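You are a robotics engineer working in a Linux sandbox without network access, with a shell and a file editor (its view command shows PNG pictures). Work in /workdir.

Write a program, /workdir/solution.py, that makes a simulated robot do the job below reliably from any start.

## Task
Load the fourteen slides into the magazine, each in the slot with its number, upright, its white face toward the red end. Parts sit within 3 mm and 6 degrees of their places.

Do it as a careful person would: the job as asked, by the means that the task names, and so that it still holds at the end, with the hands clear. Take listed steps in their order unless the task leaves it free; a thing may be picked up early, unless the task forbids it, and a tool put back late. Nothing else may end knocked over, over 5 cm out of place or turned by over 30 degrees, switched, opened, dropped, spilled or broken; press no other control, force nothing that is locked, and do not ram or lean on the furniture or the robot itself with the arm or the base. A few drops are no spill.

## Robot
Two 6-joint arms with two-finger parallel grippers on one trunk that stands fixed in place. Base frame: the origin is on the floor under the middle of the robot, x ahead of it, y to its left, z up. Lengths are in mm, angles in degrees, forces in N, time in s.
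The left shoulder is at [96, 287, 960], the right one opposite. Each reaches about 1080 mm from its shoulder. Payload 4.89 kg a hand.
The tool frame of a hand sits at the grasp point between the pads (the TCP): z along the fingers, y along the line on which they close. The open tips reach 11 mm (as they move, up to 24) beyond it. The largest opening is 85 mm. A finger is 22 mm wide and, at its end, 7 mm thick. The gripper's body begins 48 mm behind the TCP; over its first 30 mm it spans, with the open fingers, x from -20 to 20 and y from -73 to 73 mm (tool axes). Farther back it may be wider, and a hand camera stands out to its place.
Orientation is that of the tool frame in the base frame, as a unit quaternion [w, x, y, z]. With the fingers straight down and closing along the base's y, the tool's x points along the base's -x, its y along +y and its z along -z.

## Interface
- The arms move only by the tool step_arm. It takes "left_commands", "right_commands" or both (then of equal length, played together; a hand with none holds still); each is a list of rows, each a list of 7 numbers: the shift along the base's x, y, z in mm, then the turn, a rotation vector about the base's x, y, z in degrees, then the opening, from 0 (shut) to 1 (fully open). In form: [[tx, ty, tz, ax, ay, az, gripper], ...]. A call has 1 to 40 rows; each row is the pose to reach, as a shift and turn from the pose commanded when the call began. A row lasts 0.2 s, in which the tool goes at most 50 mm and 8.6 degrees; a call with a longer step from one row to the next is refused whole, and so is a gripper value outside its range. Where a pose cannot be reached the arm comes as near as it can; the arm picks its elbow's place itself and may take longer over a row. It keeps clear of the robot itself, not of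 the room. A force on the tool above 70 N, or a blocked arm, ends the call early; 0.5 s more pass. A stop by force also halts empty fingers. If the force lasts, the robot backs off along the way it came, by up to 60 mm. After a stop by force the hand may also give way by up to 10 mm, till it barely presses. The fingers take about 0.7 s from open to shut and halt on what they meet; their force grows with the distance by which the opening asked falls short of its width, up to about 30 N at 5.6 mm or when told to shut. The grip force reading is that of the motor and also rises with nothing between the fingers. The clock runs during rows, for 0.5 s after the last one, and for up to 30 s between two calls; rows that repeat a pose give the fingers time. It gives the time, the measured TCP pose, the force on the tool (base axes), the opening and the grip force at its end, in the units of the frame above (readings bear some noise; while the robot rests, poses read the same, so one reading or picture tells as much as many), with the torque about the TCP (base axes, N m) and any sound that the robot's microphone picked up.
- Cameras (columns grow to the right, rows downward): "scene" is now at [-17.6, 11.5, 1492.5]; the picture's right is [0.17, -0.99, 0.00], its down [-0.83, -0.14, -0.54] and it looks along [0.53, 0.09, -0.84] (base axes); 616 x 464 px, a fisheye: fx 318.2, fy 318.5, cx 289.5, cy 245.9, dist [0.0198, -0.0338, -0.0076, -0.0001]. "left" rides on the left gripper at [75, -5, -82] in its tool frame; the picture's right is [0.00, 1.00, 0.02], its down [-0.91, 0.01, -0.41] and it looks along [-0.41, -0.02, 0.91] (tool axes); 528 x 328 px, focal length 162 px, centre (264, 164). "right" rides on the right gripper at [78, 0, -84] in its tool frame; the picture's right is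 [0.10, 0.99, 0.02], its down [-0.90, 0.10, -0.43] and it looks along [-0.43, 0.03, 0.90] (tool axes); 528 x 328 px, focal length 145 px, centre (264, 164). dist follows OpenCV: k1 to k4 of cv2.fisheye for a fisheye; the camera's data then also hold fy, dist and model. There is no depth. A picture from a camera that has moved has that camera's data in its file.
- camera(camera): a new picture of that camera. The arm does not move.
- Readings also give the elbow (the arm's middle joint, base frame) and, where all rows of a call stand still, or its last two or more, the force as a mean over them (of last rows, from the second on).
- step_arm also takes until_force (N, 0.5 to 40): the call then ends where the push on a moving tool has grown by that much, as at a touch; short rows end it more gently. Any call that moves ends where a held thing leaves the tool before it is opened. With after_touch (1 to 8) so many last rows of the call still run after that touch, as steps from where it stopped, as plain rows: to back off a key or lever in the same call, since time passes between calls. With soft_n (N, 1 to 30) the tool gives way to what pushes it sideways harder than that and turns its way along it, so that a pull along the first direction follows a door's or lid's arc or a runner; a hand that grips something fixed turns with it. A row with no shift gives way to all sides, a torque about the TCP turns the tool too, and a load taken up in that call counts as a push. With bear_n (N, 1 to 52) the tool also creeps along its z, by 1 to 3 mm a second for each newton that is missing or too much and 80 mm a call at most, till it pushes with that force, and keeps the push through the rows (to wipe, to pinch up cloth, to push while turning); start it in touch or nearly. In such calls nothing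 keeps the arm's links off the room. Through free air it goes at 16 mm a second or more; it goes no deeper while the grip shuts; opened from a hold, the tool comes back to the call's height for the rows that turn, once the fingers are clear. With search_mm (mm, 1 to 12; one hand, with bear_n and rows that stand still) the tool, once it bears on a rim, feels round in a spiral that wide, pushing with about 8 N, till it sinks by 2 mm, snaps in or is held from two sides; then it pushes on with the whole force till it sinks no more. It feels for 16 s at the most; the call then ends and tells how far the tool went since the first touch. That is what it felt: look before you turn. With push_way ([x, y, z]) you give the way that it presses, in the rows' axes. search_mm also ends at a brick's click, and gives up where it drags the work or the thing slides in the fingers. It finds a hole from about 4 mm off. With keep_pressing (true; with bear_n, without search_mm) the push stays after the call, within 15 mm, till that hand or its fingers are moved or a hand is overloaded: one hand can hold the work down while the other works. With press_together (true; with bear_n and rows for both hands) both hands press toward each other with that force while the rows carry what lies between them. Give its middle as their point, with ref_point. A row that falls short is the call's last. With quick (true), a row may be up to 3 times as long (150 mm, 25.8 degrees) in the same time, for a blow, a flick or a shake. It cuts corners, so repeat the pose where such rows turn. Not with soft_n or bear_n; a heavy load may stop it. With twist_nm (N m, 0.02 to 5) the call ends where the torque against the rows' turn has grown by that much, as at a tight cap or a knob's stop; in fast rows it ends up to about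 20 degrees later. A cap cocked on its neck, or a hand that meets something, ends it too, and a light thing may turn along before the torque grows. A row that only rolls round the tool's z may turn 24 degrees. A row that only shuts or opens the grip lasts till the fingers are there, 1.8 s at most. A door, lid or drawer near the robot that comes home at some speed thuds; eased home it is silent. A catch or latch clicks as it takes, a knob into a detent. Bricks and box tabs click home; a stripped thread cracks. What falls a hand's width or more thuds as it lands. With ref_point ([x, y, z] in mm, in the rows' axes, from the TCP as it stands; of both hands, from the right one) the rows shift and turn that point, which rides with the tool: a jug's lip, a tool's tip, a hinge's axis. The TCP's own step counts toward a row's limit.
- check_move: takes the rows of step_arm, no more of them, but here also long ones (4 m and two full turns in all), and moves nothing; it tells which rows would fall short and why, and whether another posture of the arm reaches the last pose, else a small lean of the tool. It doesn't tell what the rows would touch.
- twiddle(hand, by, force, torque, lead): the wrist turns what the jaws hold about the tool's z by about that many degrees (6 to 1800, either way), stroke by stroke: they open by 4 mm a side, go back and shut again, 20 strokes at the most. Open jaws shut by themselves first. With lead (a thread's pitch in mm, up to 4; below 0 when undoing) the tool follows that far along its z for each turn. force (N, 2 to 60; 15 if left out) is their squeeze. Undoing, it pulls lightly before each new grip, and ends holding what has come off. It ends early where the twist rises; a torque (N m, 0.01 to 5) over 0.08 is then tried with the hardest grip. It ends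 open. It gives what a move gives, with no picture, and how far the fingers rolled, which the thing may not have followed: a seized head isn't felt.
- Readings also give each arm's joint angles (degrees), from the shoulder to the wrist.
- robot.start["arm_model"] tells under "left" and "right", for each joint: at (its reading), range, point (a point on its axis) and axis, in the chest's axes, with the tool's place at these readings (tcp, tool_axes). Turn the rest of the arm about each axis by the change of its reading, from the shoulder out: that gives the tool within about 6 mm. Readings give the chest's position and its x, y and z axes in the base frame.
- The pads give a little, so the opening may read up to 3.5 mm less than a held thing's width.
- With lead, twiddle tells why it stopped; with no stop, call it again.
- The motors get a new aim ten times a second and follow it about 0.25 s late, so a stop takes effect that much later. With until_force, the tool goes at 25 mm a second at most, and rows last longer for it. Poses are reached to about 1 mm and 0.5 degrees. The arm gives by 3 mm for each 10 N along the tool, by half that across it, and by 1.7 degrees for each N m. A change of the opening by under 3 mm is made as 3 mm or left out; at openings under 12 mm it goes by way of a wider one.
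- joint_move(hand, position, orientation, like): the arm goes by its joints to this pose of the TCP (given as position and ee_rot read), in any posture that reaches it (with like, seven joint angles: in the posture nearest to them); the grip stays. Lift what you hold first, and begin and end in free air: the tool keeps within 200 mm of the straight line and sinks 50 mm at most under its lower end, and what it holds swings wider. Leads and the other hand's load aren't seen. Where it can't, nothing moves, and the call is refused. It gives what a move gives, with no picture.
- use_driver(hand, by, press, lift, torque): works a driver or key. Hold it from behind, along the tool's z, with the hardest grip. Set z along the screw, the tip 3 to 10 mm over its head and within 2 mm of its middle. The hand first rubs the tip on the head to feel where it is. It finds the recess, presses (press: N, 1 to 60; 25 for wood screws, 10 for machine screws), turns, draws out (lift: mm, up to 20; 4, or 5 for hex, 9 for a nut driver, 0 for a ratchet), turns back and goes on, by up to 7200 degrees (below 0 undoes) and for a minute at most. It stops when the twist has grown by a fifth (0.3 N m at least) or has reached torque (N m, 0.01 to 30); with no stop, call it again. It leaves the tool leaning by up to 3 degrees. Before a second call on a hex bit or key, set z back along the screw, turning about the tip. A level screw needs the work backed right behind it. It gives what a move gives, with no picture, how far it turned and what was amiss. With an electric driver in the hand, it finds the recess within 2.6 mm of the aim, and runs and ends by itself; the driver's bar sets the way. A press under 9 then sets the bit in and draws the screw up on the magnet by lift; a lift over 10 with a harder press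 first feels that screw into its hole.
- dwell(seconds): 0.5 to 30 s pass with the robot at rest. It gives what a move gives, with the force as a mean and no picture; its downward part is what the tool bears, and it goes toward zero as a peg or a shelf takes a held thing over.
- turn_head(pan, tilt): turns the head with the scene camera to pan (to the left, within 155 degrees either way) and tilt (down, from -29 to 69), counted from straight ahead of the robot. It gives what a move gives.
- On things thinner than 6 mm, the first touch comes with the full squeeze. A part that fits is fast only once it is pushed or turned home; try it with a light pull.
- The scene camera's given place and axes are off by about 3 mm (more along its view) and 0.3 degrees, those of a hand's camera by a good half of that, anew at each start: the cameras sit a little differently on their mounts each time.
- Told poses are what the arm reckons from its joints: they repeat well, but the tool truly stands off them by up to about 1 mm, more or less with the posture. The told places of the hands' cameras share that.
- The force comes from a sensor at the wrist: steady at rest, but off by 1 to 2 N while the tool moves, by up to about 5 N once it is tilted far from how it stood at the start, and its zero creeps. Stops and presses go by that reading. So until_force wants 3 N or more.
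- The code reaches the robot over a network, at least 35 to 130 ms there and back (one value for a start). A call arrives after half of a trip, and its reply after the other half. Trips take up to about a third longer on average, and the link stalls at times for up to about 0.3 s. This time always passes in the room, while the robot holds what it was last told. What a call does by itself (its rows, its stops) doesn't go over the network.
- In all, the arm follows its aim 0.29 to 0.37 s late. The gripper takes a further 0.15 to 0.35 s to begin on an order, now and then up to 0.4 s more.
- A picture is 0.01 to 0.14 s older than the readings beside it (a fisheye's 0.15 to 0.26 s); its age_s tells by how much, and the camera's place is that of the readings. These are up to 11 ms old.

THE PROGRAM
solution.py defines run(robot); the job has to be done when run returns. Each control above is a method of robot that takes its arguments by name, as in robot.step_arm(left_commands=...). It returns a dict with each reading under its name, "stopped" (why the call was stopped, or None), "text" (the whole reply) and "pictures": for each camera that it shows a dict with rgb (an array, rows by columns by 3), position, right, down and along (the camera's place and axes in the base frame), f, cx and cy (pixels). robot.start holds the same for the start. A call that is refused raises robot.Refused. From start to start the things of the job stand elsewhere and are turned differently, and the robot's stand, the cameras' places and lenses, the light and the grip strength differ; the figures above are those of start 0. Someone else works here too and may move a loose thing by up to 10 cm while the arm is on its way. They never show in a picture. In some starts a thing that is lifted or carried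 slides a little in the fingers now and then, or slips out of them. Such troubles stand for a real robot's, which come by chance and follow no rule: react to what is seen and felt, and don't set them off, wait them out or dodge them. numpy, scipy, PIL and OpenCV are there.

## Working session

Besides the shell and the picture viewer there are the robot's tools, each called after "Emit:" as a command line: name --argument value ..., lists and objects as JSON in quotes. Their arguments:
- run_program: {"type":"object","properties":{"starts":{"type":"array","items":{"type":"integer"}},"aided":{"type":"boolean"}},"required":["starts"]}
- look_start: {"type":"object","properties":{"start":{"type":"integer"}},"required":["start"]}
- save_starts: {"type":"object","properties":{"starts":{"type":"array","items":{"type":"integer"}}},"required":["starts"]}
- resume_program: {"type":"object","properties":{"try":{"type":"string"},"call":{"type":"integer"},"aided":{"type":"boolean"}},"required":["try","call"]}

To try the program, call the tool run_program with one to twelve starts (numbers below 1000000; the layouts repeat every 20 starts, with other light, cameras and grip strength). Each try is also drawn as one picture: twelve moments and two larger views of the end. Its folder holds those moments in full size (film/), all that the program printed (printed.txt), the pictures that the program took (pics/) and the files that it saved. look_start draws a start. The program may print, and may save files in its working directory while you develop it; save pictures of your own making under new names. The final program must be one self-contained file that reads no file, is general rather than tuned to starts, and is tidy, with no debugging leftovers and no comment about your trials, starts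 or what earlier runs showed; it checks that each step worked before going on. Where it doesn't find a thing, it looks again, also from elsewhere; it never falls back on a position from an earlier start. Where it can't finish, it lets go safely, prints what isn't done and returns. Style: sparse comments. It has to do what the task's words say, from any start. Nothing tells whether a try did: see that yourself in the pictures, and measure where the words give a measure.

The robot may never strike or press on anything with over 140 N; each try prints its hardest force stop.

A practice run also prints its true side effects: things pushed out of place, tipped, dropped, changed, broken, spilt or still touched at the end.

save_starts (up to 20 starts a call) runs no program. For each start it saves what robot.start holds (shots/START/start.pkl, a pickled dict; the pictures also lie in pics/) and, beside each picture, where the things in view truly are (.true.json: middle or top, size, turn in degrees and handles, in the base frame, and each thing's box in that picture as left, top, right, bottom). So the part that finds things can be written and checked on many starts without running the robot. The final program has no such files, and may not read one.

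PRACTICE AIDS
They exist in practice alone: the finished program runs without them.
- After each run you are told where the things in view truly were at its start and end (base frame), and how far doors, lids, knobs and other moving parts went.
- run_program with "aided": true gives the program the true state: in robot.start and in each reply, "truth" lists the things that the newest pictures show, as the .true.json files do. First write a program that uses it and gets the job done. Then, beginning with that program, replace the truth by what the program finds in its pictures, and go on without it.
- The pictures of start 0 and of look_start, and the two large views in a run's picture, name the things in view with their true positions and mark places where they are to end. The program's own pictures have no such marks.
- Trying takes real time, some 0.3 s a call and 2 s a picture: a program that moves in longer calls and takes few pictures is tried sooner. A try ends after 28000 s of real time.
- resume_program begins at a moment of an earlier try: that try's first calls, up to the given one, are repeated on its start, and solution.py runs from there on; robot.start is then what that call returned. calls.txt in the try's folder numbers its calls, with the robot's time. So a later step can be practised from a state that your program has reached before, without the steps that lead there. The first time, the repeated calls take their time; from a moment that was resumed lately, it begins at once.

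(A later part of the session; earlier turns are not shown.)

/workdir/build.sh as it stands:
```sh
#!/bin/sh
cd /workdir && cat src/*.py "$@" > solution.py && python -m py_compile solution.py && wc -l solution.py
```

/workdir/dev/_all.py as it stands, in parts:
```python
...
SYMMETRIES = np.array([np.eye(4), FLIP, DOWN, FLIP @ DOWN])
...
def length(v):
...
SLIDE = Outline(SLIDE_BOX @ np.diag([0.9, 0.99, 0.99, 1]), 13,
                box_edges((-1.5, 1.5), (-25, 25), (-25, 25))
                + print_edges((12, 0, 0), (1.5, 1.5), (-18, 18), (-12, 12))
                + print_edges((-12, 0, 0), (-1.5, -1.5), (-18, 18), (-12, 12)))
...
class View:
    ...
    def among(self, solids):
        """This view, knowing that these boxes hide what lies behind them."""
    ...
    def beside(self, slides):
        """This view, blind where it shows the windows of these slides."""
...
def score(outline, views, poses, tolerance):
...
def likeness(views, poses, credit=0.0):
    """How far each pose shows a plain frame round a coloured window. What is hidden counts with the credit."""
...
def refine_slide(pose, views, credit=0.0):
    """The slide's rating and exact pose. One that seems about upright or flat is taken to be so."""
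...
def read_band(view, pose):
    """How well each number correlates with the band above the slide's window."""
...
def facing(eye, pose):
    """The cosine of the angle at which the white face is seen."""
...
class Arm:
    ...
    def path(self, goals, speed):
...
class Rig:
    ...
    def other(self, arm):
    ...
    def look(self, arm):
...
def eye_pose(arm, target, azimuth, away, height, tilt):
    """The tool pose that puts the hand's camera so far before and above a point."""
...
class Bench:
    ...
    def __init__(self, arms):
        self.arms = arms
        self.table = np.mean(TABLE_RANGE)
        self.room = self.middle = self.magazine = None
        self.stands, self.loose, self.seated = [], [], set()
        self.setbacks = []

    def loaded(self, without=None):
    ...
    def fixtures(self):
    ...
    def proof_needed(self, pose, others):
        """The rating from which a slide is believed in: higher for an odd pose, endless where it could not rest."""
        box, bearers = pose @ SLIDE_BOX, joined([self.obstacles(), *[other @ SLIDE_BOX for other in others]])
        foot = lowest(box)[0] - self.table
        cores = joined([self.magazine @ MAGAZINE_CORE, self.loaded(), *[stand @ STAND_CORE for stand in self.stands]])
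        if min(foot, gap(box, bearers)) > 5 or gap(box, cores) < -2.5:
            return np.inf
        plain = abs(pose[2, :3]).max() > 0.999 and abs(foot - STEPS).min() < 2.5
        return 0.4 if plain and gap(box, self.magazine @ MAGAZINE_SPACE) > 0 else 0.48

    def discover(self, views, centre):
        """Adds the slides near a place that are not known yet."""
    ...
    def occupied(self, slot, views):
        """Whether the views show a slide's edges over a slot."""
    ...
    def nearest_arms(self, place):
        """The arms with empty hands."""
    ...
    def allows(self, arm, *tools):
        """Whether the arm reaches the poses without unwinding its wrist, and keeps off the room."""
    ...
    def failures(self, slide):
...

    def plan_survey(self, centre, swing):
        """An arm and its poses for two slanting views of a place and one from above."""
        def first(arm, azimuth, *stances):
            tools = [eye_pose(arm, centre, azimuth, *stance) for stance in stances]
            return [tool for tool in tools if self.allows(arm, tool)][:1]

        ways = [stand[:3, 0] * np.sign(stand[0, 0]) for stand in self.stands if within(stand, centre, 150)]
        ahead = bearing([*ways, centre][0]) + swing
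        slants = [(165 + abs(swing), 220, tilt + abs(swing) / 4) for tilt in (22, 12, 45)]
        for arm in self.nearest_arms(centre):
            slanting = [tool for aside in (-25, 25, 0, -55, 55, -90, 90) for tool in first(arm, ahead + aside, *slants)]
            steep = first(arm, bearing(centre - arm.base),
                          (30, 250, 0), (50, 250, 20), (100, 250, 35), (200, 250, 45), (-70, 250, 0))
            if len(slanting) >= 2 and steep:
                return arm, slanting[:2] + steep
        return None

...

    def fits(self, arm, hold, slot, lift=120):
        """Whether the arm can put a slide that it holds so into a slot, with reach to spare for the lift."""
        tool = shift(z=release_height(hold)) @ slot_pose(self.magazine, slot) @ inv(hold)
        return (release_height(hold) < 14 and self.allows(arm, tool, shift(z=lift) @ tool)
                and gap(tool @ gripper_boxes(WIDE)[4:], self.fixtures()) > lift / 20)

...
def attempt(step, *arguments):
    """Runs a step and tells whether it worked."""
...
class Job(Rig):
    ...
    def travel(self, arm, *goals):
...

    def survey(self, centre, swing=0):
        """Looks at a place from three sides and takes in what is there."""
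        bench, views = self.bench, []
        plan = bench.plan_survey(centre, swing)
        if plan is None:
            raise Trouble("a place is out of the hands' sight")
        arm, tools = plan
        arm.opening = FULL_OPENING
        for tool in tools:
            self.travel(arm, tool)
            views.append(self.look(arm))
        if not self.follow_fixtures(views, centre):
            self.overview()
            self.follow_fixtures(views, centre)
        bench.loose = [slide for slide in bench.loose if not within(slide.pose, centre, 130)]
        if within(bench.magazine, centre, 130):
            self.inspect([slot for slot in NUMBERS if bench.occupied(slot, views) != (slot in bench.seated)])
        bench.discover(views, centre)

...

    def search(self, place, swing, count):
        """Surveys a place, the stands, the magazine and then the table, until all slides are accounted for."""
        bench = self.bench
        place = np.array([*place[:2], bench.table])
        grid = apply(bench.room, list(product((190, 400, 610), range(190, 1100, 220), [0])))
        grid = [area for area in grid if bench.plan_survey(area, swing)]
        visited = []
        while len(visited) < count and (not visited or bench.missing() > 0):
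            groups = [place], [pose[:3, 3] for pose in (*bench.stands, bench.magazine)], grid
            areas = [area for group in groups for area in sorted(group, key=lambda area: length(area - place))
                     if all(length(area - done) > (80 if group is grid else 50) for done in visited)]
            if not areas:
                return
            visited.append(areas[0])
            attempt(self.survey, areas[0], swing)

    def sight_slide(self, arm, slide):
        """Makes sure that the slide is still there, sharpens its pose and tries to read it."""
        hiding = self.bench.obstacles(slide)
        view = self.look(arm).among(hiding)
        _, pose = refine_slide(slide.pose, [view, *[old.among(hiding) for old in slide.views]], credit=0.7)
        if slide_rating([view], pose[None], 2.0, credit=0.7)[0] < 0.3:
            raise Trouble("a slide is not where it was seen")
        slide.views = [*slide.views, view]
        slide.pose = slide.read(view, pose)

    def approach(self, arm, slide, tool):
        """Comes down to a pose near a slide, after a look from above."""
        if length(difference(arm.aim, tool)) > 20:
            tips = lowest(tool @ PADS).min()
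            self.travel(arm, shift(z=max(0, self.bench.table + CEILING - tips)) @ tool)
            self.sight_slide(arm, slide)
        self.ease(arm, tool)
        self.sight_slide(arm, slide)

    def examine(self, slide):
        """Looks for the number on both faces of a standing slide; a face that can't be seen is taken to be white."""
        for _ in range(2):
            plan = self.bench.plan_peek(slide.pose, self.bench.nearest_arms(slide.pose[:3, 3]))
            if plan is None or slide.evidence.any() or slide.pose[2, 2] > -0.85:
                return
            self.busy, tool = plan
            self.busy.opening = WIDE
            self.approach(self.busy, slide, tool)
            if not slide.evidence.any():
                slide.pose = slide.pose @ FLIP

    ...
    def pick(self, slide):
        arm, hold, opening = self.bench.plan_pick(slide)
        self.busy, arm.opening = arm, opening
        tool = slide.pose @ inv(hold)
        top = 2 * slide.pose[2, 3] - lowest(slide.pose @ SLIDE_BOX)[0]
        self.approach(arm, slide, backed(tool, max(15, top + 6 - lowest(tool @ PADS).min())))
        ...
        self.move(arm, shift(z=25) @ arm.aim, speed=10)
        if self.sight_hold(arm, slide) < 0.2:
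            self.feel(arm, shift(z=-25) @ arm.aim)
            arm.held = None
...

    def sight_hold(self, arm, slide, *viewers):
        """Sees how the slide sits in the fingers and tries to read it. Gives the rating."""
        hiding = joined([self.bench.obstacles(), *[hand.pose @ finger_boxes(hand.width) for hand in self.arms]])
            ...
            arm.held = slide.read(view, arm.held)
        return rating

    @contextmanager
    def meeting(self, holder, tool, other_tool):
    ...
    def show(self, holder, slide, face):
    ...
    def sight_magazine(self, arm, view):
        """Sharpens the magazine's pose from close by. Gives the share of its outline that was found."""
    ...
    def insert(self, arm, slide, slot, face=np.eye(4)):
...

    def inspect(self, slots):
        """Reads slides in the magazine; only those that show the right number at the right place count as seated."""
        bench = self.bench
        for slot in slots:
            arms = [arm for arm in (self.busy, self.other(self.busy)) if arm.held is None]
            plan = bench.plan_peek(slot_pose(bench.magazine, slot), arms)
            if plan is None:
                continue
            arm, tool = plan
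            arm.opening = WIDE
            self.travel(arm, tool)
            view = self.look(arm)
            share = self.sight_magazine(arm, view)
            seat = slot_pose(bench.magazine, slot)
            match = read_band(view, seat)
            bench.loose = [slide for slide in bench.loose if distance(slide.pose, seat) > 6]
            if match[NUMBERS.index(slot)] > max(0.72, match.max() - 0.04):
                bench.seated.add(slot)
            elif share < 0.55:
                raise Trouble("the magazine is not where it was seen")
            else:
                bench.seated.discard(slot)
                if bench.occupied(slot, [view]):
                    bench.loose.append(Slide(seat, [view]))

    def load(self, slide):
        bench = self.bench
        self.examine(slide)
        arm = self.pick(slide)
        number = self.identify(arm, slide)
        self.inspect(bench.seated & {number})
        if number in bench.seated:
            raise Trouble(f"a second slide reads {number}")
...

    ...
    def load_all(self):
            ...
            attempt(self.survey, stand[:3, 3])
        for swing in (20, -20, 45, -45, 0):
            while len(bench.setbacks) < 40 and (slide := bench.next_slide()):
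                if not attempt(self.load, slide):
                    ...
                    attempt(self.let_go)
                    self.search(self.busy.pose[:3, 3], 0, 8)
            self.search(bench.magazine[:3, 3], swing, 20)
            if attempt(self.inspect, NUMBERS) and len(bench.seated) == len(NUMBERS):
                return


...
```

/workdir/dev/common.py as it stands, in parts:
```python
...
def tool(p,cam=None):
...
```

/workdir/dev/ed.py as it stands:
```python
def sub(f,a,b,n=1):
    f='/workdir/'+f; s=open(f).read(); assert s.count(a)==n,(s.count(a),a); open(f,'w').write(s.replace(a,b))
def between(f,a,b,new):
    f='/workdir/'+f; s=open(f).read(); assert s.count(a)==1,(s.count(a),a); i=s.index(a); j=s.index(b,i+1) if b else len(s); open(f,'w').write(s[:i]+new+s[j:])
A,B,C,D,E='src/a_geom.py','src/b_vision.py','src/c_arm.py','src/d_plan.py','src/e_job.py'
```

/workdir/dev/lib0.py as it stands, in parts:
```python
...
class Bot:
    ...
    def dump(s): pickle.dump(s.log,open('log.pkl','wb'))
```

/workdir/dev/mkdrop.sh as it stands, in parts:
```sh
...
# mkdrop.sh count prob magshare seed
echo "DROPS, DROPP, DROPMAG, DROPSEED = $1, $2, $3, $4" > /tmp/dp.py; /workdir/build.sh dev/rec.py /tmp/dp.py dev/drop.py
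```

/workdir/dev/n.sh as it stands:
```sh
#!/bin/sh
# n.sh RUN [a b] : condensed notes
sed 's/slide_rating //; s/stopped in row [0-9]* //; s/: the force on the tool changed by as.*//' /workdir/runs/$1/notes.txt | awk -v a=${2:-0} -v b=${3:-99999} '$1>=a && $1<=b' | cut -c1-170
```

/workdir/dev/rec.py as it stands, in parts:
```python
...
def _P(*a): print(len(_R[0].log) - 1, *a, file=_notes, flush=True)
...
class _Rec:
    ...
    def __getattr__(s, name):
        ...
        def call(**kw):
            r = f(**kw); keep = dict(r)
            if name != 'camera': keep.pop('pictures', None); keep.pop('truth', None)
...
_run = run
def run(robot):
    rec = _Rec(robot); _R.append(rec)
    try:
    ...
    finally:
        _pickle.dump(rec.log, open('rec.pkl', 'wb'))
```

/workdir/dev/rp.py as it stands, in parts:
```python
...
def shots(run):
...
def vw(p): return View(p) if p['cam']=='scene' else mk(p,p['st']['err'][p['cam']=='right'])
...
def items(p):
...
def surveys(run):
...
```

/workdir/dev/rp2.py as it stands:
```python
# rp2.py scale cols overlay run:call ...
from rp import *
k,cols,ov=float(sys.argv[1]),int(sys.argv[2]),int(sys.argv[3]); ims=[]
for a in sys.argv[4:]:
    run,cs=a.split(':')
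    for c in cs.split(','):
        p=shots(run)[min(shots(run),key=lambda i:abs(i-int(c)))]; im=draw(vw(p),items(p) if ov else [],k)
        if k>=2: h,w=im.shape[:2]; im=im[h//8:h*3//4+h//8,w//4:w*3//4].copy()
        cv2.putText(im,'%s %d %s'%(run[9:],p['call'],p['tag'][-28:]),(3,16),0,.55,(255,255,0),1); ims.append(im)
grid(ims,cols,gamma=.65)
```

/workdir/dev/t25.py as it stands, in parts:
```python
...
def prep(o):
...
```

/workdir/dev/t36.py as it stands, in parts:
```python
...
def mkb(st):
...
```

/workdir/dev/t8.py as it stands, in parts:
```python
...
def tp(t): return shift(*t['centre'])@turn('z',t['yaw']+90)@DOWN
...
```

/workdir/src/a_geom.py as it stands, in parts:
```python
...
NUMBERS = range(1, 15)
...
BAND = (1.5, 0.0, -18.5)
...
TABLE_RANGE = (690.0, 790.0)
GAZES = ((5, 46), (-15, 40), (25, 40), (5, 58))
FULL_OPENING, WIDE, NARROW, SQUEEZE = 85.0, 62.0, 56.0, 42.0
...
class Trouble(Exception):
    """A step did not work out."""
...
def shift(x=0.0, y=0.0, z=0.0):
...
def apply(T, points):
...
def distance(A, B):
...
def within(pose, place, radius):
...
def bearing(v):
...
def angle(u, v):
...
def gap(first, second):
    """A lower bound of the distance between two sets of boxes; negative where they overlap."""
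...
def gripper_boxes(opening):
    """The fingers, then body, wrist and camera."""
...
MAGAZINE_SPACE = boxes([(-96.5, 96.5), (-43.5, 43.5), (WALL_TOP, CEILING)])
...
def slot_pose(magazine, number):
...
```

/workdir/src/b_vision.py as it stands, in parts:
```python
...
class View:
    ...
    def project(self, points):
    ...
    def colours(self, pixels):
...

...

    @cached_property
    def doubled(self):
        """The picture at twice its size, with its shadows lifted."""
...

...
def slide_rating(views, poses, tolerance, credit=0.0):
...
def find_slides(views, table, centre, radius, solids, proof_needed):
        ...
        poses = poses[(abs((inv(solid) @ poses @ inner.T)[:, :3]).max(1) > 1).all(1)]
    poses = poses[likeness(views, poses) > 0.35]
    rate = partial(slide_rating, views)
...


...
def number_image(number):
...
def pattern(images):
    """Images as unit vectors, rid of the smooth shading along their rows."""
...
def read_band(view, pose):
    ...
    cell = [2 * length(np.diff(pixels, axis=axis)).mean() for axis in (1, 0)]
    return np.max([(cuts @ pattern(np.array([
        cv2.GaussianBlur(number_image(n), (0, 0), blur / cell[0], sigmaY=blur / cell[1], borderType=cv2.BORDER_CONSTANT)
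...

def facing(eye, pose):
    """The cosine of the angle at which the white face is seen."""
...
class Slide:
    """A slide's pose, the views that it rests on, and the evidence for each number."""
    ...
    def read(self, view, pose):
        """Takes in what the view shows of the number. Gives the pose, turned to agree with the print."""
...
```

View /workdir/m1.png

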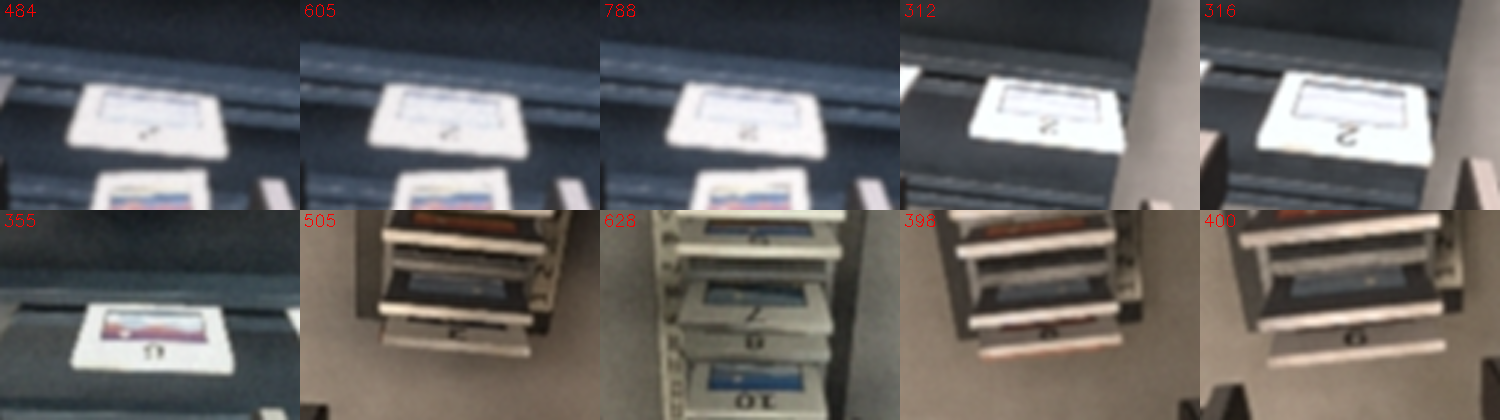

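```bash
cd /workdir && cat > /tmp/a.py <<'EOF'
import sys; sys.path.insert(0,'/workdir/dev')
from rp import *
from t8 import tp
from t25 import prep
from t36 import mkb
for run,cs in (('013_start41',(312,314,316)),('018_start60',(355,)),('018_start42',(484,605,788))):
    for c in cs:
        p=shots(run)[c]; st=p['st']; v=vw(p); q=min(st['loose'],key=lambda q:length((q-tool(p))[:2,3])); q=max(q@SYMMETRIES,key=lambda t:facing(v.eye,t)-t[2,2])
        m=read_band(v,q); print(c,m.argmax()+1,np.sort(m)[-2:],end=' | ')
print()
for g,st in list(surveys('018_start42'))[:14]:
    V,st,c,tr=prep(dict(pics=g,st=st)); b=mkb(st); W=[v.among(b.fixtures()) for v in V]; tr=[t for t in tr if length((t['centre']-c)[:2])<130]
    if not tr: continue
    b.discover(V,c); F=[s.pose for s in b.loose]; W=[w.beside(F) for w in W]
    for t in tr:
        if min([length(q[:3,3]-t['centre']) for q in F],default=99)>8:
            r,q=refine_slide(tp(t),W); print(g[0]['call'],t['centre'],'r%.2f'%(r/1.12),b.proof_needed(q,F),'score',np.array([score(SLIDE,[w],q[None],1.)[0] for w in W]),'like',np.array([likeness([w],q[None])[0] for w in W]),likeness(W,q[None]))
EOF
python /tmp/a.py
```

```text
312 2 [0.87 0.93] | 314 2 [0.86 0.95] | 316 2 [0.84 0.97] | 355 10 [0.56 0.59] | 484 7 [0.84 0.85] | 605 2 [0.92 0.95] | 788 2 [0.95 0.95] | 
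38 [592.0, -151.0, 767.0] r0.33 0.4 score [0.55 0.5  0.5 ] like [0.36 0.4  0.  ] [0.38]
155 [592.0, -151.0, 767.0] r0.32 0.48 score [0.54 0.49 0.58] like [0.39 0.27 0.  ] [0.32]
194 [777.0, 191.0, 780.0] r0.22 0.4 score [0.84 0.75 0.48] like [0.64 0.   0.  ] [0.09]
```

```bash
cd /workdir && cat > /tmp/e.py <<'EOF'
import sys; sys.path.insert(0,'/workdir/dev')
from ed import *
sub(B,'''    @cached_property
    def doubled(self):''','''    def dazzled(self, pose):
        """Whether a slide in this pose is too bright for its window to show."""
        spots = apply(pose, np.mgrid[:1, -20:21:8, -20:21:8].reshape(3, -1).T)
        return (self.colours(self.project(spots)).mean(-1) > 215).mean() > 0.6

    @cached_property
    def doubled(self):''')
sub(B,'likeness(views, poses) > 0.35]','likeness(views, poses) > 0.28]')
between(B,'    return np.max([(cuts @ pattern','def facing','''    prints = np.array([cv2.GaussianBlur(number_image(number), (0, 0), blur / cell[0], sigmaY=blur / cell[1],
                                        borderType=cv2.BORDER_CONSTANT) ** glare
                       for blur, glare, number in product((0.5, 0.7, 0.95, 1.25), (1, 2), NUMBERS)])
    return (cuts @ pattern(prints).T).reshape(-1, len(NUMBERS)).max(0)


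''')
sub(A,'''GAZES = (''','''# Ways to look at a place: swing round it, distance before it, height over it.
STANCES = ((0, 165, 220), (15, 145, 175), (-20, 190, 210), (-10, 145, 175), (45, 165, 200), (-45, 165, 200))
GAZES = (''')
between(D,'    def plan_survey','    def fits(','''    def plan_survey(self, centre):
        """An arm and its poses for two slanting views of a place and one from above."""
        def first(arm, azimuth, *stances):
            tools = [eye_pose(arm, centre, azimuth, *stance) for stance in stances]
            return [tool for tool in tools if self.allows(arm, tool)][:1]

        swing, away, height = STANCES[self.round]
        ways = [stand[:3, 0] * np.sign(stand[0, 0]) for stand in self.stands if within(stand, centre, 150)]
        ahead = bearing([*ways, centre][0]) + swing
        slants = [(away, height, bearing((height, away)) + tilt) for tilt in (-14, -24, 8)]
        for arm in self.nearest_arms(centre):
            slanting = [tool for aside in (-25, 25, 0, -55, 55, -90, 90) for tool in first(arm, ahead + aside, *slants)]
            steep = first(arm, bearing(centre - arm.base),
                          (30, 250, 0), (50, 250, 20), (100, 250, 35), (200, 250, 45), (-70, 250, 0))
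            if len(slanting) >= 2 and steep:
                return arm, slanting[:2] + steep
        return None

    def plan_peek(self, pose, arms, tries):
        """An arm and its pose for a close look at the band of a standing slide; each try takes another angle."""
        obstacles, gripper = self.obstacles(), gripper_boxes(WIDE)
        for arm, tilt, swing in product(arms, (0, 20, 35, -20), np.roll((0, -18, 18, -36, 36), -2 * tries)):
            tool = eye_pose(arm, apply(pose, BAND), bearing(-pose[:3, 0]) + swing, 76, 116, tilt)
            if self.allows(arm, tool, shift(z=40) @ tool) and gap(tool @ gripper, obstacles) > 3:
                return arm, tool
        return None

''')
sub(D,'''        self.setbacks = []
''','''        self.setbacks, self.round = [], 0
''')
sub(D,'''        return 0.4 if plain and gap(box, self.magazine @ MAGAZINE_SPACE) > 0 else 0.48
''','''        return (0.4 if plain and gap(box, self.magazine @ MAGAZINE_SPACE) > 0 else 0.48) - 0.02 * self.round
''')
sub(E,'def survey(self, centre, swing=0):','def survey(self, centre):')
sub(E,'bench.plan_survey(centre, swing)','bench.plan_survey(centre)')
sub(E,'def search(self, place, swing, count):','def search(self, place, count):')
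sub(E,'bench.plan_survey(area, swing)','bench.plan_survey(area)')
sub(E,'attempt(self.survey, areas[0], swing)','attempt(self.survey, areas[0])')
sub(E,'''        for swing in (20, -20, 45, -45, 0):
''','''        for bench.round in range(len(STANCES)):
            if bench.round:
                self.search(bench.magazine[:3, 3], 20)
''')
sub(E,'''                    self.search(self.busy.pose[:3, 3], 0, 8)
            self.search(bench.magazine[:3, 3], swing, 20)
            if attempt(self.inspect, NUMBERS) and len(bench.seated) == len(NUMBERS):
                return
''','''                    self.search(self.busy.pose[:3, 3], 8)
            attempt(self.survey, bench.magazine[:3, 3])
            if attempt(self.inspect, NUMBERS) and len(bench.seated) == len(NUMBERS):
                return
''')
between(E,'    def sight_slide','    def approach','''    def sight_slide(self, arm, slide):
        """Makes sure that the slide is still there, sharpens its pose and tries to read it."""
        hiding = self.bench.obstacles(slide)
        view = self.look(arm).among(hiding)
        if not view.dazzled(slide.pose):
            _, pose = refine_slide(slide.pose, [view, *[old.among(hiding) for old in slide.views]], credit=0.8)
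            if slide_rating([view], pose[None], 2.0, credit=0.8)[0] < 0.3:
                raise Trouble("a slide is not where it was seen")
            slide.pose, slide.views = pose, [*slide.views, view]
        slide.pose = slide.read(view, slide.pose)

''')
sub(E,'''            plan = self.bench.plan_peek(slide.pose, self.bench.nearest_arms(slide.pose[:3, 3]))
''','''            plan = bench.plan_peek(slide.pose, bench.nearest_arms(slide.pose[:3, 3]), len(bench.failures(slide)))
''')
sub(E,'''taken to be white."""
''','''taken to be white."""
        bench = self.bench
''')
sub(E,'if self.sight_hold(arm, slide) < 0.2:','if not self.sight_hold(arm, slide):')
sub(E,'tries to read it. Gives the rating."""','tries to read it. Tells whether it looks like a slide."""')
sub(E,'''        return rating

''','''        return rating > 0.2 or views[0].dazzled(arm.held)

''')
between(E,'    def inspect(','    def load(','''    def inspect(self, slots):
        """Reads slides in the magazine; only those that show the right number at the right place count as seated."""
        bench = self.bench
        for slot in slots:
            for tries in range(2):
                arms = [arm for arm in (self.busy, self.other(self.busy)) if arm.held is None]
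                plan = bench.plan_peek(slot_pose(bench.magazine, slot), arms, tries + bench.round)
                if plan is None or self.read_slot(*plan, slot):
                    break

    def read_slot(self, arm, tool, slot):
        """Tells whether a slot is in order: either empty, or holding its own slide."""
        bench = self.bench
        arm.opening = WIDE
        self.travel(arm, tool)
        view = self.look(arm)
        share = self.sight_magazine(arm, view)
        seat = slot_pose(bench.magazine, slot)
        match = read_band(view, seat)
        bench.loose = [slide for slide in bench.loose if distance(slide.pose, seat) > 6]
        if match[NUMBERS.index(slot)] > max(0.72, match.max() - 0.04):
            bench.seated.add(slot)
            return True
        if share < 0.55:
            raise Trouble("the magazine is not where it was seen")
        bench.seated.discard(slot)
        if not bench.occupied(slot, [view]):
            return True
        bench.loose.append(Slide(seat, [view]))
        return False

''')
EOF
cp src/b_vision.py /tmp/b_old.py; python /tmp/e.py; cat > dev/t45.py <<'EOF'
# reader on final inspections (known numbers), and at wrong turns of the same slide
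from rp import *
old={}; exec(open('src/a_geom.py').read()+open('/tmp/b_old.py').read(),old)
for run in sys.argv[1:]:
    R=[[],[]]
    for p in list(shots(run).values())[-14:]:
        n=len(R[0])+1; v=vw(p); q=slot_pose(p['st']['mag'],n)
        for r,f in zip(R,(old['read_band'],read_band)): m=f(v,q); r.append((m[n-1],m[n-1]-np.delete(m,n-1).max()))
    N=[[],[]]
    for c,p in shots(run).items():
        if p['tag'].endswith('sight_slide') and len(N[0])<60:
            v=vw(p); q=min(p['st']['loose'],key=lambda q:length((q-tool(p))[:2,3])); q=max(q@SYMMETRIES,key=lambda t:facing(v.eye,t)-t[2,2])
            if facing(v.eye,q)>.4:
                for r,f in zip(N,(old['read_band'],read_band)): m=f(v,q); r.append(m.max())
                if v.dazzled(q): print(c,m.argmax()+1,np.sort(m)[-2:],end=' | ')
    print(run,[np.min(r,0) for r in R],[np.array([max([x for x in r if x<.75],default=0),min(x for x in r if x>=.75)]) for r in N])
EOF
(python dev/t45.py 018_start42 018_start47 017_start3  > /tmp/o1 & python dev/t45.py 017_start40 014_start25 013_start41 > /tmp/o2; wait); cat /tmp/o1 /tmp/o2
```

```text
115 4 [0.96 0.99] | 117 4 [0.92 0.99] | 119 4 [0.93 0.98] | 484 2 [0.85 0.86] | 605 2 [0.92 0.95] | 666 2 [0.87 0.92] | 727 2 [0.9  0.94] | 788 2 [0.95 0.95] | 018_start42 [array([ 0.11, -0.22]), array([ 0.14, -0.23])] [array([0.64, 0.85]), array([0.64, 0.86])]
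288 10 [0.8  0.92] | 290 10 [0.77 0.94] | 292 10 [0.78 0.88] | 431 3 [0.83 0.91] | 493 7 [0.71 0.89] | 495 7 [0.83 0.94] | 018_start47 [array([0.89, 0.06]), array([0.89, 0.05])] [array([0.67, 0.86]), array([0.57, 0.75])]
017_start3 [array([0.94, 0.03]), array([0.94, 0.03])] [array([0.6 , 0.92]), array([0.6 , 0.92])]
287 13 [0.86 0.94] | 338 6 [0.87 0.92] | 340 6 [0.84 0.93] | 017_start40 [array([0.96, 0.04]), array([0.96, 0.04])] [array([0.47, 0.77]), array([0.47, 0.79])]
203 7 [0.81 0.9 ] | 205 7 [0.78 0.95] | 207 7 [0.76 0.94] | 228 1 [0.81 0.94] | 230 1 [0.86 0.94] | 232 1 [0.86 0.94] | 316 10 [0.77 0.92] | 320 10 [0.71 0.92] | 014_start25 [array([0.92, 0.04]), array([0.92, 0.04])] [array([0.49, 0.82]), array([0.49, 0.9 ])]
262 8 [0.93 0.97] | 264 8 [0.94 0.98] | 266 8 [0.94 0.98] | 312 2 [0.87 0.94] | 314 2 [0.86 0.96] | 316 2 [0.84 0.97] | 013_start41 [array([-0.35, -0.29]), array([-0.32, -0.29])] [array([0.54, 0.92]), array([0.56, 0.94])]
```

```bash
cd /workdir && cat > /tmp/e.py <<'EOF'
import sys; sys.path.insert(0,'/workdir/dev')
from ed import *
between(E,'        if not view.dazzled(slide.pose):','        slide.pose = slide.read(view, slide.pose)','''        _, pose = refine_slide(slide.pose, [view, *[old.among(hiding) for old in slide.views]], credit=0.8)
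        if slide_rating([view], pose[None], 2.0, credit=0.8)[0] > 0.3:
            slide.pose, slide.views = pose, [*slide.views, view]
        elif not view.dazzled(slide.pose):
            raise Trouble("a slide is not where it was seen")
''')
sub('dev/rec.py',"""            r = f(**kw); keep""","""            if len(s.log) > 1800: raise KeyError('dev limit')
            r = f(**kw); keep""")
sub('dev/rec.py',"def run(robot):\n","print = lambda *a, _p=print, **k: _p(*a, **k) if k or not str(a[0]).startswith('Setback') else _P(*a)\ndef run(robot):\n")
sub('dev/rec.py',"        _pickle.dump(","        print('setbacks', len(_R[1].bench.setbacks), 'round', _R[1].bench.round)\n        _pickle.dump(")
EOF
python /tmp/e.py; ./build.sh dev/rec.py dev/moved.py; python -m pyflakes solution.py 2>/dev/null | head
```

```text
1639 solution.py
```

Emit:
run_program --starts '[60,23,42]' --aided true

```text
start 60: the program ran to its end; ended at 1230 s after 659 calls; force stops 0; side effects: none; picture: runs/019_start60/film.png
truly, at the start (base frame, mm): slide magazine middle [771.0, 113.0, 756.0], turned -178.0 degrees; mounted slide middle [940.0, -138.0, 798.0], turned -117.0 degrees; mounted slide middle [887.0, 553.0, 786.0], turned 59.0 degrees; mounted slide middle [751.0, 453.0, 774.0], turned 59.0 degrees; mounted slide middle [882.0, -109.0, 786.0], turned 63.0 degrees; mounted slide middle [807.0, 419.0, 786.0], turned 59.0 degrees; mounted slide middle [786.0, 538.0, 773.0], turned -115.0 degrees; mounted slide middle [847.0, -179.0, 786.0], turned 63.0 degrees; mounted slide middle [943.0, 520.0, 798.0], turned 59.0 degrees; mounted slide middle [847.0, 486.0, 786.0], turned -121.0 degrees; mounted slide middle [810.0, -75.0, 773.0], turned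 -114.0 degrees; mounted slide middle [863.0, 386.0, 798.0], turned 59.0 degrees; mounted slide middle [975.0, -68.0, 798.0], turned -116.0 degrees; mounted slide middle [917.0, -39.0, 786.0], turned -116.0 degrees; mounted slide middle [858.0, -10.0, 774.0], turned 64.0 degrees; sorting stand middle [847.0, 486.0, 761.0], turned -121.0 degrees
truly, at the end (base frame, mm): slide magazine middle [771.0, 113.0, 756.0], turned -178.0 degrees; mounted slide middle [753.0, 113.0, 776.0], turned 92.0 degrees; mounted slide middle [837.0, 116.0, 776.0], turned 92.0 degrees; mounted slide middle [694.0, 110.0, 776.0], turned 92.0 degrees; mounted slide middle [789.0, 114.0, 776.0], turned 92.0 degrees; mounted slide middle [730.0, 111.0, 776.0], turned 92.0 degrees; mounted slide middle [813.0, 114.0, 776.0], turned 93.0 degrees; mounted slide middle [705.0, 110.0, 776.0], turned 93.0 degrees; mounted slide middle [777.0, 114.0, 776.0], turned 93.0 degrees; mounted slide middle [717.0, 110.0, 776.0], turned 92.0 degrees; mounted slide middle [801.0, 114.0, 776.0], turned 92.0 degrees; mounted slide middle [825.0, 115.0, 776.0], turned 92.0 degrees; mounted slide middle [741.0, 112.0, 776.0], turned 93.0 degrees; mounted slide middle [765.0, 112.0, 776.0], turned 92.0 degrees
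All slides are in their slots.
setbacks 5 round 0

start 23: the program ran to its end; ended at 2646 s after 1442 calls; force stops 0; side effects: none; picture: runs/019_start23/film.png
truly, at the start (base frame, mm): slide magazine middle [743.0, 70.0, 765.0], turned 8.0 degrees; mounted slide middle [763.0, -174.0, 782.0], turned 85.0 degrees; mounted slide middle [820.0, 262.0, 795.0], turned 100.0 degrees; mounted slide middle [777.0, -93.0, 782.0], turned 80.0 degrees; mounted slide middle [838.0, -190.0, 795.0], turned -101.0 degrees; mounted slide middle [730.0, 331.0, 782.0], turned -83.0 degrees; mounted slide middle [756.0, 251.0, 783.0], turned -80.0 degrees; mounted slide middle [916.0, -126.0, 807.0], turned 79.0 degrees; mounted slide middle [857.0, 427.0, 807.0], turned 100.0 degrees; mounted slide middle [824.0, -267.0, 795.0], turned 80.0 degrees; mounted slide middle [884.0, 274.0, 807.0], turned 100.0 degrees; mounted slide middle [806.0, 339.0, 795.0], turned -80.0 degrees; mounted slide middle [902.0, -202.0, 807.0], turned -100.0 degrees; mounted slide middle [852.0, -114.0, 795.0], turned 80.0 degrees; mounted slide middle [793.0, 416.0, 795.0], turned -80.0 degrees; sorting stand middle [838.0, -190.0, 770.0], turned -100.0 degrees
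truly, at the end (base frame, mm): slide magazine middle [743.0, 70.0, 765.0], turned 8.0 degrees; mounted slide middle [760.0, 72.0, 784.0], turned -82.0 degrees; mounted slide middle [677.0, 60.0, 784.0], turned -82.0 degrees; mounted slide middle [820.0, 81.0, 784.0], turned -82.0 degrees; mounted slide middle [725.0, 67.0, 784.0], turned -82.0 degrees; mounted slide middle [784.0, 76.0, 784.0], turned -82.0 degrees; mounted slide middle [701.0, 65.0, 784.0], turned -82.0 degrees; mounted slide middle [808.0, 79.0, 784.0], turned -82.0 degrees; mounted slide middle [737.0, 69.0, 784.0], turned -82.0 degrees; mounted slide middle [796.0, 78.0, 784.0], turned -82.0 degrees; mounted slide middle [665.0, 59.0, 784.0], turned -82.0 degrees; mounted slide middle [713.0, 66.0, 784.0], turned -82.0 degrees; mounted slide middle [690.0, 63.0, 784.0], turned -82.0 degrees; mounted slide middle [772.0, 73.0, 784.0], turned -82.0 degrees; mounted slide middle [749.0, 70.0, 784.0], turned -82.0 degrees
All slides are in their slots.
setbacks 8 round 2

start 42: the program ran to its end; ended at 962 s after 555 calls; force stops 0; side effects: none; picture: runs/019_start42/film.png
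truly, at the start (base frame, mm): slide magazine middle [609.0, 61.0, 749.0], turned 3.0 degrees; mounted slide middle [777.0, 191.0, 780.0], turned -70.0 degrees; mounted slide middle [634.0, -181.0, 780.0], turned 49.0 degrees; mounted slide middle [583.0, -241.0, 780.0], turned -131.0 degrees; mounted slide middle [722.0, 337.0, 780.0], turned -70.0 degrees; mounted slide middle [592.0, -151.0, 767.0], turned 58.0 degrees; mounted slide middle [625.0, -72.0, 767.0], turned 43.0 degrees; mounted slide middle [734.0, -165.0, 792.0], turned -131.0 degrees; mounted slide middle [783.0, 360.0, 792.0], turned 110.0 degrees; mounted slide middle [677.0, 236.0, 767.0], turned -71.0 degrees; mounted slide middle [683.0, -224.0, 792.0], turned -131.0 degrees; mounted slide middle [728.0, 176.0, 767.0], turned 108.0 degrees; mounted slide middle [838.0, 214.0, 792.0], turned -70.0 degrees; mounted slide middle [750.0, 264.0, 780.0], turned 110.0 degrees; mounted slide middle [685.0, -122.0, 780.0], turned -131.0 degrees; sorting stand middle [750.0, 264.0, 755.0], turned -70.0 degrees
truly, at the end (base frame, mm): slide magazine middle [609.0, 61.0, 749.0], turned 3.0 degrees; mounted slide middle [627.0, 62.0, 769.0], turned -87.0 degrees; mounted slide middle [543.0, 58.0, 769.0], turned -87.0 degrees; mounted slide middle [687.0, 64.0, 769.0], turned -88.0 degrees; mounted slide middle [591.0, 61.0, 769.0], turned -88.0 degrees; mounted slide middle [651.0, 64.0, 769.0], turned -87.0 degrees; mounted slide middle [567.0, 60.0, 769.0], turned -87.0 degrees; mounted slide middle [675.0, 65.0, 769.0], turned -87.0 degrees; mounted slide middle [603.0, 61.0, 769.0], turned -87.0 degrees; mounted slide middle [663.0, 63.0, 769.0], turned -87.0 degrees; mounted slide middle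 [531.0, 58.0, 769.0], turned -87.0 degrees; mounted slide middle [579.0, 59.0, 769.0], turned -87.0 degrees; mounted slide middle [555.0, 59.0, 769.0], turned -87.0 degrees; mounted slide middle [639.0, 63.0, 769.0], turned -87.0 degrees; mounted slide middle [615.0, 61.0, 769.0], turned -88.0 degrees
All slides are in their slots.
setbacks 1 round 1
```

```bash
cd /workdir && for s in 60 23 42; do echo == $s; dev/n.sh 019_start$s | grep -E "MOVED|Setback|stopover|plan_hand|plan_show" | cut -c1-70 | tr '\n' ';'; echo; done; dev/n.sh 019_start23 | grep -E -B4 "TROUBLE load" | cut -c1-140 | tail -32
```

```text
== 60
125 MOVED stand [66.2 61.   0.   0.   0.   8. ];127 Setback: a slide is not where it was seen;182 MOVED stand [-11.9   1.8   0.    0.    0.   10.7];184 Setback: a slide is not where it was seen;237 MOVED stand [-19.9  15.2   0.    0.    0.  -10.9];239 Setback: a slide is not where it was seen;283 plan_handover [751.  -7.  85.] n[ 0.  -0.4 -0.9] z[ 0.4  0.9 -0.3];295 plan_handover [751.  -7.  85.] n[ 0.2 -0.4 -0.9] z[ 0.1  0.9 -0.4];434 TROUBLE plan_handover no handover brings the slide upright;434 Setback: no handover brings the slide upright;454 MOVED stand [-1.2 50.   0.   0.   0.  -7.5];457 Setback: a slide is not where it was seen;504 plan_handover [651.  -7.  85.] n[ 0.1 -0.9 -0.5] z[ 0.1  0.5 -0.9];516 plan_handover [651.  -7.  85.] n[ 0.2 -0.3 -1. ] z[-0.  -1.   0.3];529 plan_handover [651.  -7.  85.] n[ 0.2 -0.  -1. ] z[-0. -1.  0.] [ ;564 plan_handover [751.  -7.  85.] n[-0.1 -0.7  0.7] z[ 0.1 -0.7 -0.7];
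== 23
132 MOVED mag [24.8 -2.7  0.   0.   0.  -5.8];156 Setback: the slide does not go into slot 8;173 Setback: a slide is not where it was seen;218 Setback: the slide slipped out of the left hand;265 MOVED mag [57.5 69.2  0.   0.   0.   6.4];266 Setback: the arm fell short of its goal;330 plan_handover [583. -10.  86.] n[-0.1  0.5  0.8] z[ 0.1  0.8 -0.5];342 plan_handover [583. -10.  86.] n[0.1 0.7 0.7] z[ 0.4  0.6 -0.7] [ ;431 plan_handover [583. -10.  86.] n[-0.1  0.9  0.5] z[ 0.1  0.5 -0.9];443 plan_handover [583. -10.  86.] n[-0.1  0.7  0.7] z[ 0.1  0.7 -0.7];478 MOVED mag [89.8  6.4  0.   0.   0.  -4.6];521 Setback: the magazine is not where it was seen;553 Setback: the magazine is not where it was seen;616 MOVED stand [ 86.1 -26.1   0.    0.    0.    6.2];645 Setback: a slide is not where it was seen;736 Setback: the slide does not go into slot 1;871 plan_show [564.  90. 136.] n[ 0.1 -0.7 -0.7] z[-1.  -0.2 -0. ] [ 7;878 plan_handover [564.  90.  86.] n[ 0.1 -0.7 -0.7] z[ 0.1  0.7 -0.7];912 plan_handover [563.  90.  86.] n[-0.1 -0.7  0.7] z[ 0.1 -0.7 -0.7];945 plan_handover [583.   9.  86.] n[-0.1 -0.7  0.7] z[ 0.1 -0.7 -0.7];980 plan_handover [744. -51.  86.] n[-0.1 -0.7  0.7] z[ 0.1 -0.7 -0.7];1013 Setback: something is in the way of the right hand;1021 Setback: something is in the way of the right hand;1035 Setback: something is in the way of the right hand;1157 Setback: something is in the way of the right hand;1171 Setback: something is in the way of the right hand;1279 Setback: a slide is not where it was seen;1347 plan_handover [704. -51.  86.] n[-0.2  0.4  0.9] z[ 0.1  0.9 -0.4;1359 plan_handover [704. -51.  86.] n[-0.1  0.5  0.9] z[ 0.1  0.9 -0.5;
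== 42
87 MOVED mag [49.4 -7.6  0.   0.   0.  -4.8];126 MOVED mag [10.1  6.4  0.   0.   0.  -3.2];242 MOVED stand [74.8 50.1  0.   0.   0.  -5.1];244 Setback: a slide is not where it was seen;
218 STOP g/insert/line_up/_moving/travel/cross/move (left hand): the held thing left the tool; the comma
218 TROUBLE load the slide slipped out of the left hand
--
261 read_band 14 0.96 0.78 
265 find_hold 0.75 d[ 0.2  0.1 -0.2  0.2  0.2 -0.2] n=1 
265 read_band 14 0.95 0.74 
265 MOVED mag [57.5 69.2  0.   0.   0.   6.4]
266 TROUBLE load the arm fell short of its goal
--
521 fit mag 0.43 [-0.  -0.2 -0.1] 
521 read_band 2 0.60 0.60 
521 TROUBLE inspect the magazine is not where it was seen
521 TROUBLE survey the magazine is not where it was seen
521 TROUBLE load the magazine is not where it was seen
--
643 sight 0.43 
643 read_band 9 0.95 0.85 
643 plan_pick right [-8.   0.  36.5  0.   0.   0. ] 62.0 slide [763.  71.  37.] n[-1.  -0.1  0. ] z[ 0.  0. -1.] 
645 sight 0.19 
645 TROUBLE load a slide is not where it was seen
--
730 STOP g/insert/feel (right hand)
732 STOP g/insert/feel (right hand)
734 STOP g/insert/feel (right hand)
736 STOP g/insert/feel (right hand)
736 TROUBLE load the slide does not go into slot 1
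--
1269 find_slides [1017. -350.]:  
1276 find_slides [1017.  530.]:  
1276 plan_pick right [ -7.7   0.   22.4  61.5  80.2 -80.2] 62.0 slide [749.  72.  68.] n[0.2 0.  1. ] z[ 0.1 -1.   0. ] 
1279 sight 0.20 
1279 TROUBLE load a slide is not where it was seen
```

```bash
cd /workdir && f() { dev/n.sh $1 $2 $3 | grep -v "find_slides.*:  $\|track stand\|TROUBLE" | sed 's/_moving\///; s/g\/insert/insert/' | cut -c1-125; echo --; }; f 019_start23 132 173; f 019_start23 478 560 | grep -v "fit mag 0.[5-6]" | head -40
```

```text
132 find_hold 0.91 d[ 0.1 -0.3  0.1 -0.1 -0.  -0. ] n=1 
132 read_band 8 0.94 0.85 
132 MOVED mag [24.8 -2.7  0.   0.   0.  -5.8]
135 fit mag 0.75 [-0.2  0.5 -0.1] 
136 find_hold 0.79 d[-0.2  0.1 -0.1 -0.1  0.3 -0. ] n=1 
136 read_band 8 0.94 0.86 
138 STOP insert/feel (left hand)
140 STOP insert/feel (left hand)
142 STOP insert/feel (left hand)
145 fit mag 0.74 [-0.1  0.1 -0.2] 
146 find_hold 0.77 d[ 0.5 -0.1  0.7  0.1  2.2 -0.1] n=1 
146 read_band 8 0.94 0.85 
148 STOP insert/feel (left hand)
150 STOP insert/feel (left hand)
152 STOP insert/feel (left hand)
154 STOP insert/feel (left hand)
156 STOP insert/feel (left hand)
156 Setback: the slide does not go into slot 8
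159 STOP let_go/feel (left hand)
167 track mag 0.92 [-10.    4.6   6.1] 
167 find_slides [688. -52.]: 0.96[709. -52.   3.] n[ 0.  0. -1.] z[1. 0. 0.] 0.74 0.52[768.  72.  53.] n[0.9 0.  0.4] z[-0.4 
169 sight 0.55 
171 sight 0.47 
173 sight 0.22 
173 Setback: a slide is not where it was seen
--
478 find_hold 0.80 d[ 0.   0.1 -0.8 -0.   0.2  0.1] n=1 
478 read_band 3 0.93 0.83 
478 MOVED mag [89.8  6.4  0.   0.   0.  -4.6]
488 track mag 0.73 [-15.1   3.3   4.6] 
491 fit mag 0.77 [0.1 0.1 0.2] 
491 read_band 14 0.32 0.30 
494 fit mag 0.72 [ 1.1 -0.3 -0.2] 
494 read_band 7 0.21 0.20 
497 read_band 9 0.83 0.77 
500 fit mag 0.73 [ 0.9 -0.  -0.1] 
500 read_band 12 0.48 0.48 
503 read_band 13 0.64 0.62 
506 fit mag 0.75 [0.7 0.4 0.2] 
506 read_band 13 0.50 0.50 
509 fit mag 0.74 [ 0.5 -0.1 -0. ] 
509 read_band 14 0.37 0.35 
512 fit mag 0.72 [ 0.3 -0.2 -0.1] 
512 read_band 10 0.31 0.30 
515 fit mag 0.72 [ 0.3 -0.   0. ] 
515 read_band 9 0.46 0.46 
518 read_band 6 0.45 0.41 
521 fit mag 0.43 [-0.  -0.2 -0.1] 
521 read_band 2 0.60 0.60 
521 Setback: the magazine is not where it was seen
525 STOP let_go/feel (right hand)
532 track mag 0.72 [-17.4  -2.    0. ] 
535 fit mag 0.71 [ 0.2  0.3 -0.1] 
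535 read_band 9 0.93 0.83 
538 fit mag 0.81 [0.4 0.4 0. ] 
538 read_band 9 0.93 0.84 
541 fit mag 0.77 [-1.6 -0.2 -0.2] 
541 read_band 10 0.92 0.75 
544 fit mag 0.77 [-0.9  0.3  0.1] 
544 read_band 10 0.91 0.75 
547 fit mag 0.75 [1.2 0.1 0. ] 
547 read_band 12 0.95 0.80 
550 read_band 13 0.94 0.84 
553 fit mag 0.42 [-0.1 -0.6 -0.1] 
553 read_band 5 0.68 0.66 
553 Setback: the magazine is not where it was seen
```

```bash
cd /workdir && python - <<'EOF'
import re,glob,numpy as np
for f in sorted(glob.glob('runs/01[347]*/notes.txt')+['runs/018_start47/notes.txt','runs/019_start42/notes.txt','runs/019_start60/notes.txt']):
    t=open(f).read(); a=[float(x) for x in re.findall(r'fit mag (\S+)',t)]; b=[float(x) for x in re.findall(r'track mag (\S+)',t)]
    if a: print(f[5:16],np.percentile(a,[0,10,50]).round(2),np.percentile(b or [0],[0,50]).round(2))
EOF
f() { dev/n.sh $1 $2 $3 | grep -v "find_slides.*:  $\|track stand\|TROUBLE\|read_band\|fit mag" | sed 's/_moving\///; s/g\/insert/insert/' | cut -c1-150; echo --; }; f 019_start23 1005 1040;  f 019_start23 1150 1172; f 019_start23 1276 1350; python dev/rp2.py 2 3 1 019_start23:1012,1019,1156,1279,1343,1347
```

```text
013_start2/ [0.78 0.82 0.9 ] [0.91 0.91]
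013_start20 [0.69 0.78 0.9 ] [0.78 0.92]
013_start41 [0.64 0.74 0.9 ] [0.84 0.9 ]
014_start20 [0.74 0.81 0.9 ] [0.92 0.96]
014_start25 [0.88 0.89 0.92] [0.96 0.96]
014_start3/ [0.86 0.89 0.92] [0.93 0.95]
014_start8/ [0.81 0.87 0.9 ] [0.9  0.93]
017_start20 [0.79 0.84 0.9 ] [0.95 0.96]
017_start3/ [0.84 0.88 0.93] [0.95 0.96]
017_start40 [0.8  0.88 0.93] [0.9  0.92]
017_start8/ [0.87 0.88 0.92] [0.93 0.93]
018_start47 [0.19 0.88 0.93] [0.44 0.94]
019_start42 [0.3  0.87 0.91] [0.7  0.93]
019_start60 [0.8  0.87 0.92] [0.89 0.94]
1011 track mag 0.96 [-0.4  0.3  0.1] 
1013 STOP survey/inspect/read_slot/travel/cross/ease/feel (right hand)
1013 Setback: something is in the way of the right hand
1021 STOP inspect/read_slot/travel/cross/ease/feel (right hand)
1021 Setback: something is in the way of the right hand
1027 track mag 0.97 [-0.1 -0.2 -0. ] 
1035 STOP search/survey/inspect/read_slot/travel/cross/ease/feel (right hand)
1035 Setback: something is in the way of the right hand
--
1152 track mag 0.95 [-0.6  0.3 -0. ] 
1157 STOP survey/inspect/read_slot/travel/cross/ease/feel (right hand)
1157 Setback: something is in the way of the right hand
1171 STOP inspect/read_slot/travel/cross/ease/feel (right hand)
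1171 Setback: something is in the way of the right hand
--
1276 plan_pick right [ -7.7   0.   22.4  61.5  80.2 -80.2] 62.0 slide [749.  72.  68.] n[0.2 0.  1. ] z[ 0.1 -1.   0. ] 
1279 sight 0.20 
1279 Setback: a slide is not where it was seen
1285 track mag 0.94 [-0.9  0.5  0.1] 
1288 inspect [4] seated 10 loose 0 
1288 find_slides [740.  72.]: 0.83[682.  59.  54.] n[-0.8 -0.1  0.6] z[0.6 0.1 0.8] 
1309 track mag 0.93 [ 0.6 -0.6  0.1] 
1309 find_slides [597.  90.]: 0.75[685.  58.  53.] n[ 0.9  0.  -0.4] z[-0.3 -0.1 -0.9] 
1339 sight 0.83 
1341 sight 0.72 
1341 plan_pick right [ 4.2  0.  35.9  0.  15.   0. ] 62.0 slide [684.  59.  54.] n[-0.9 -0.1  0.4] z[-0.3 -0.1 -0.9] 
1343 sight 0.75 
1347 find_hold 0.70 d[ 3.2  0.2 -0.1 -1.5 10.6 -2.4] n=1 
1347 plan_handover [704. -51.  86.] n[-0.2  0.4  0.9] z[ 0.1  0.9 -0.4] [ -7.7   0.   22.4   0.  105.    0. ] 
--
```

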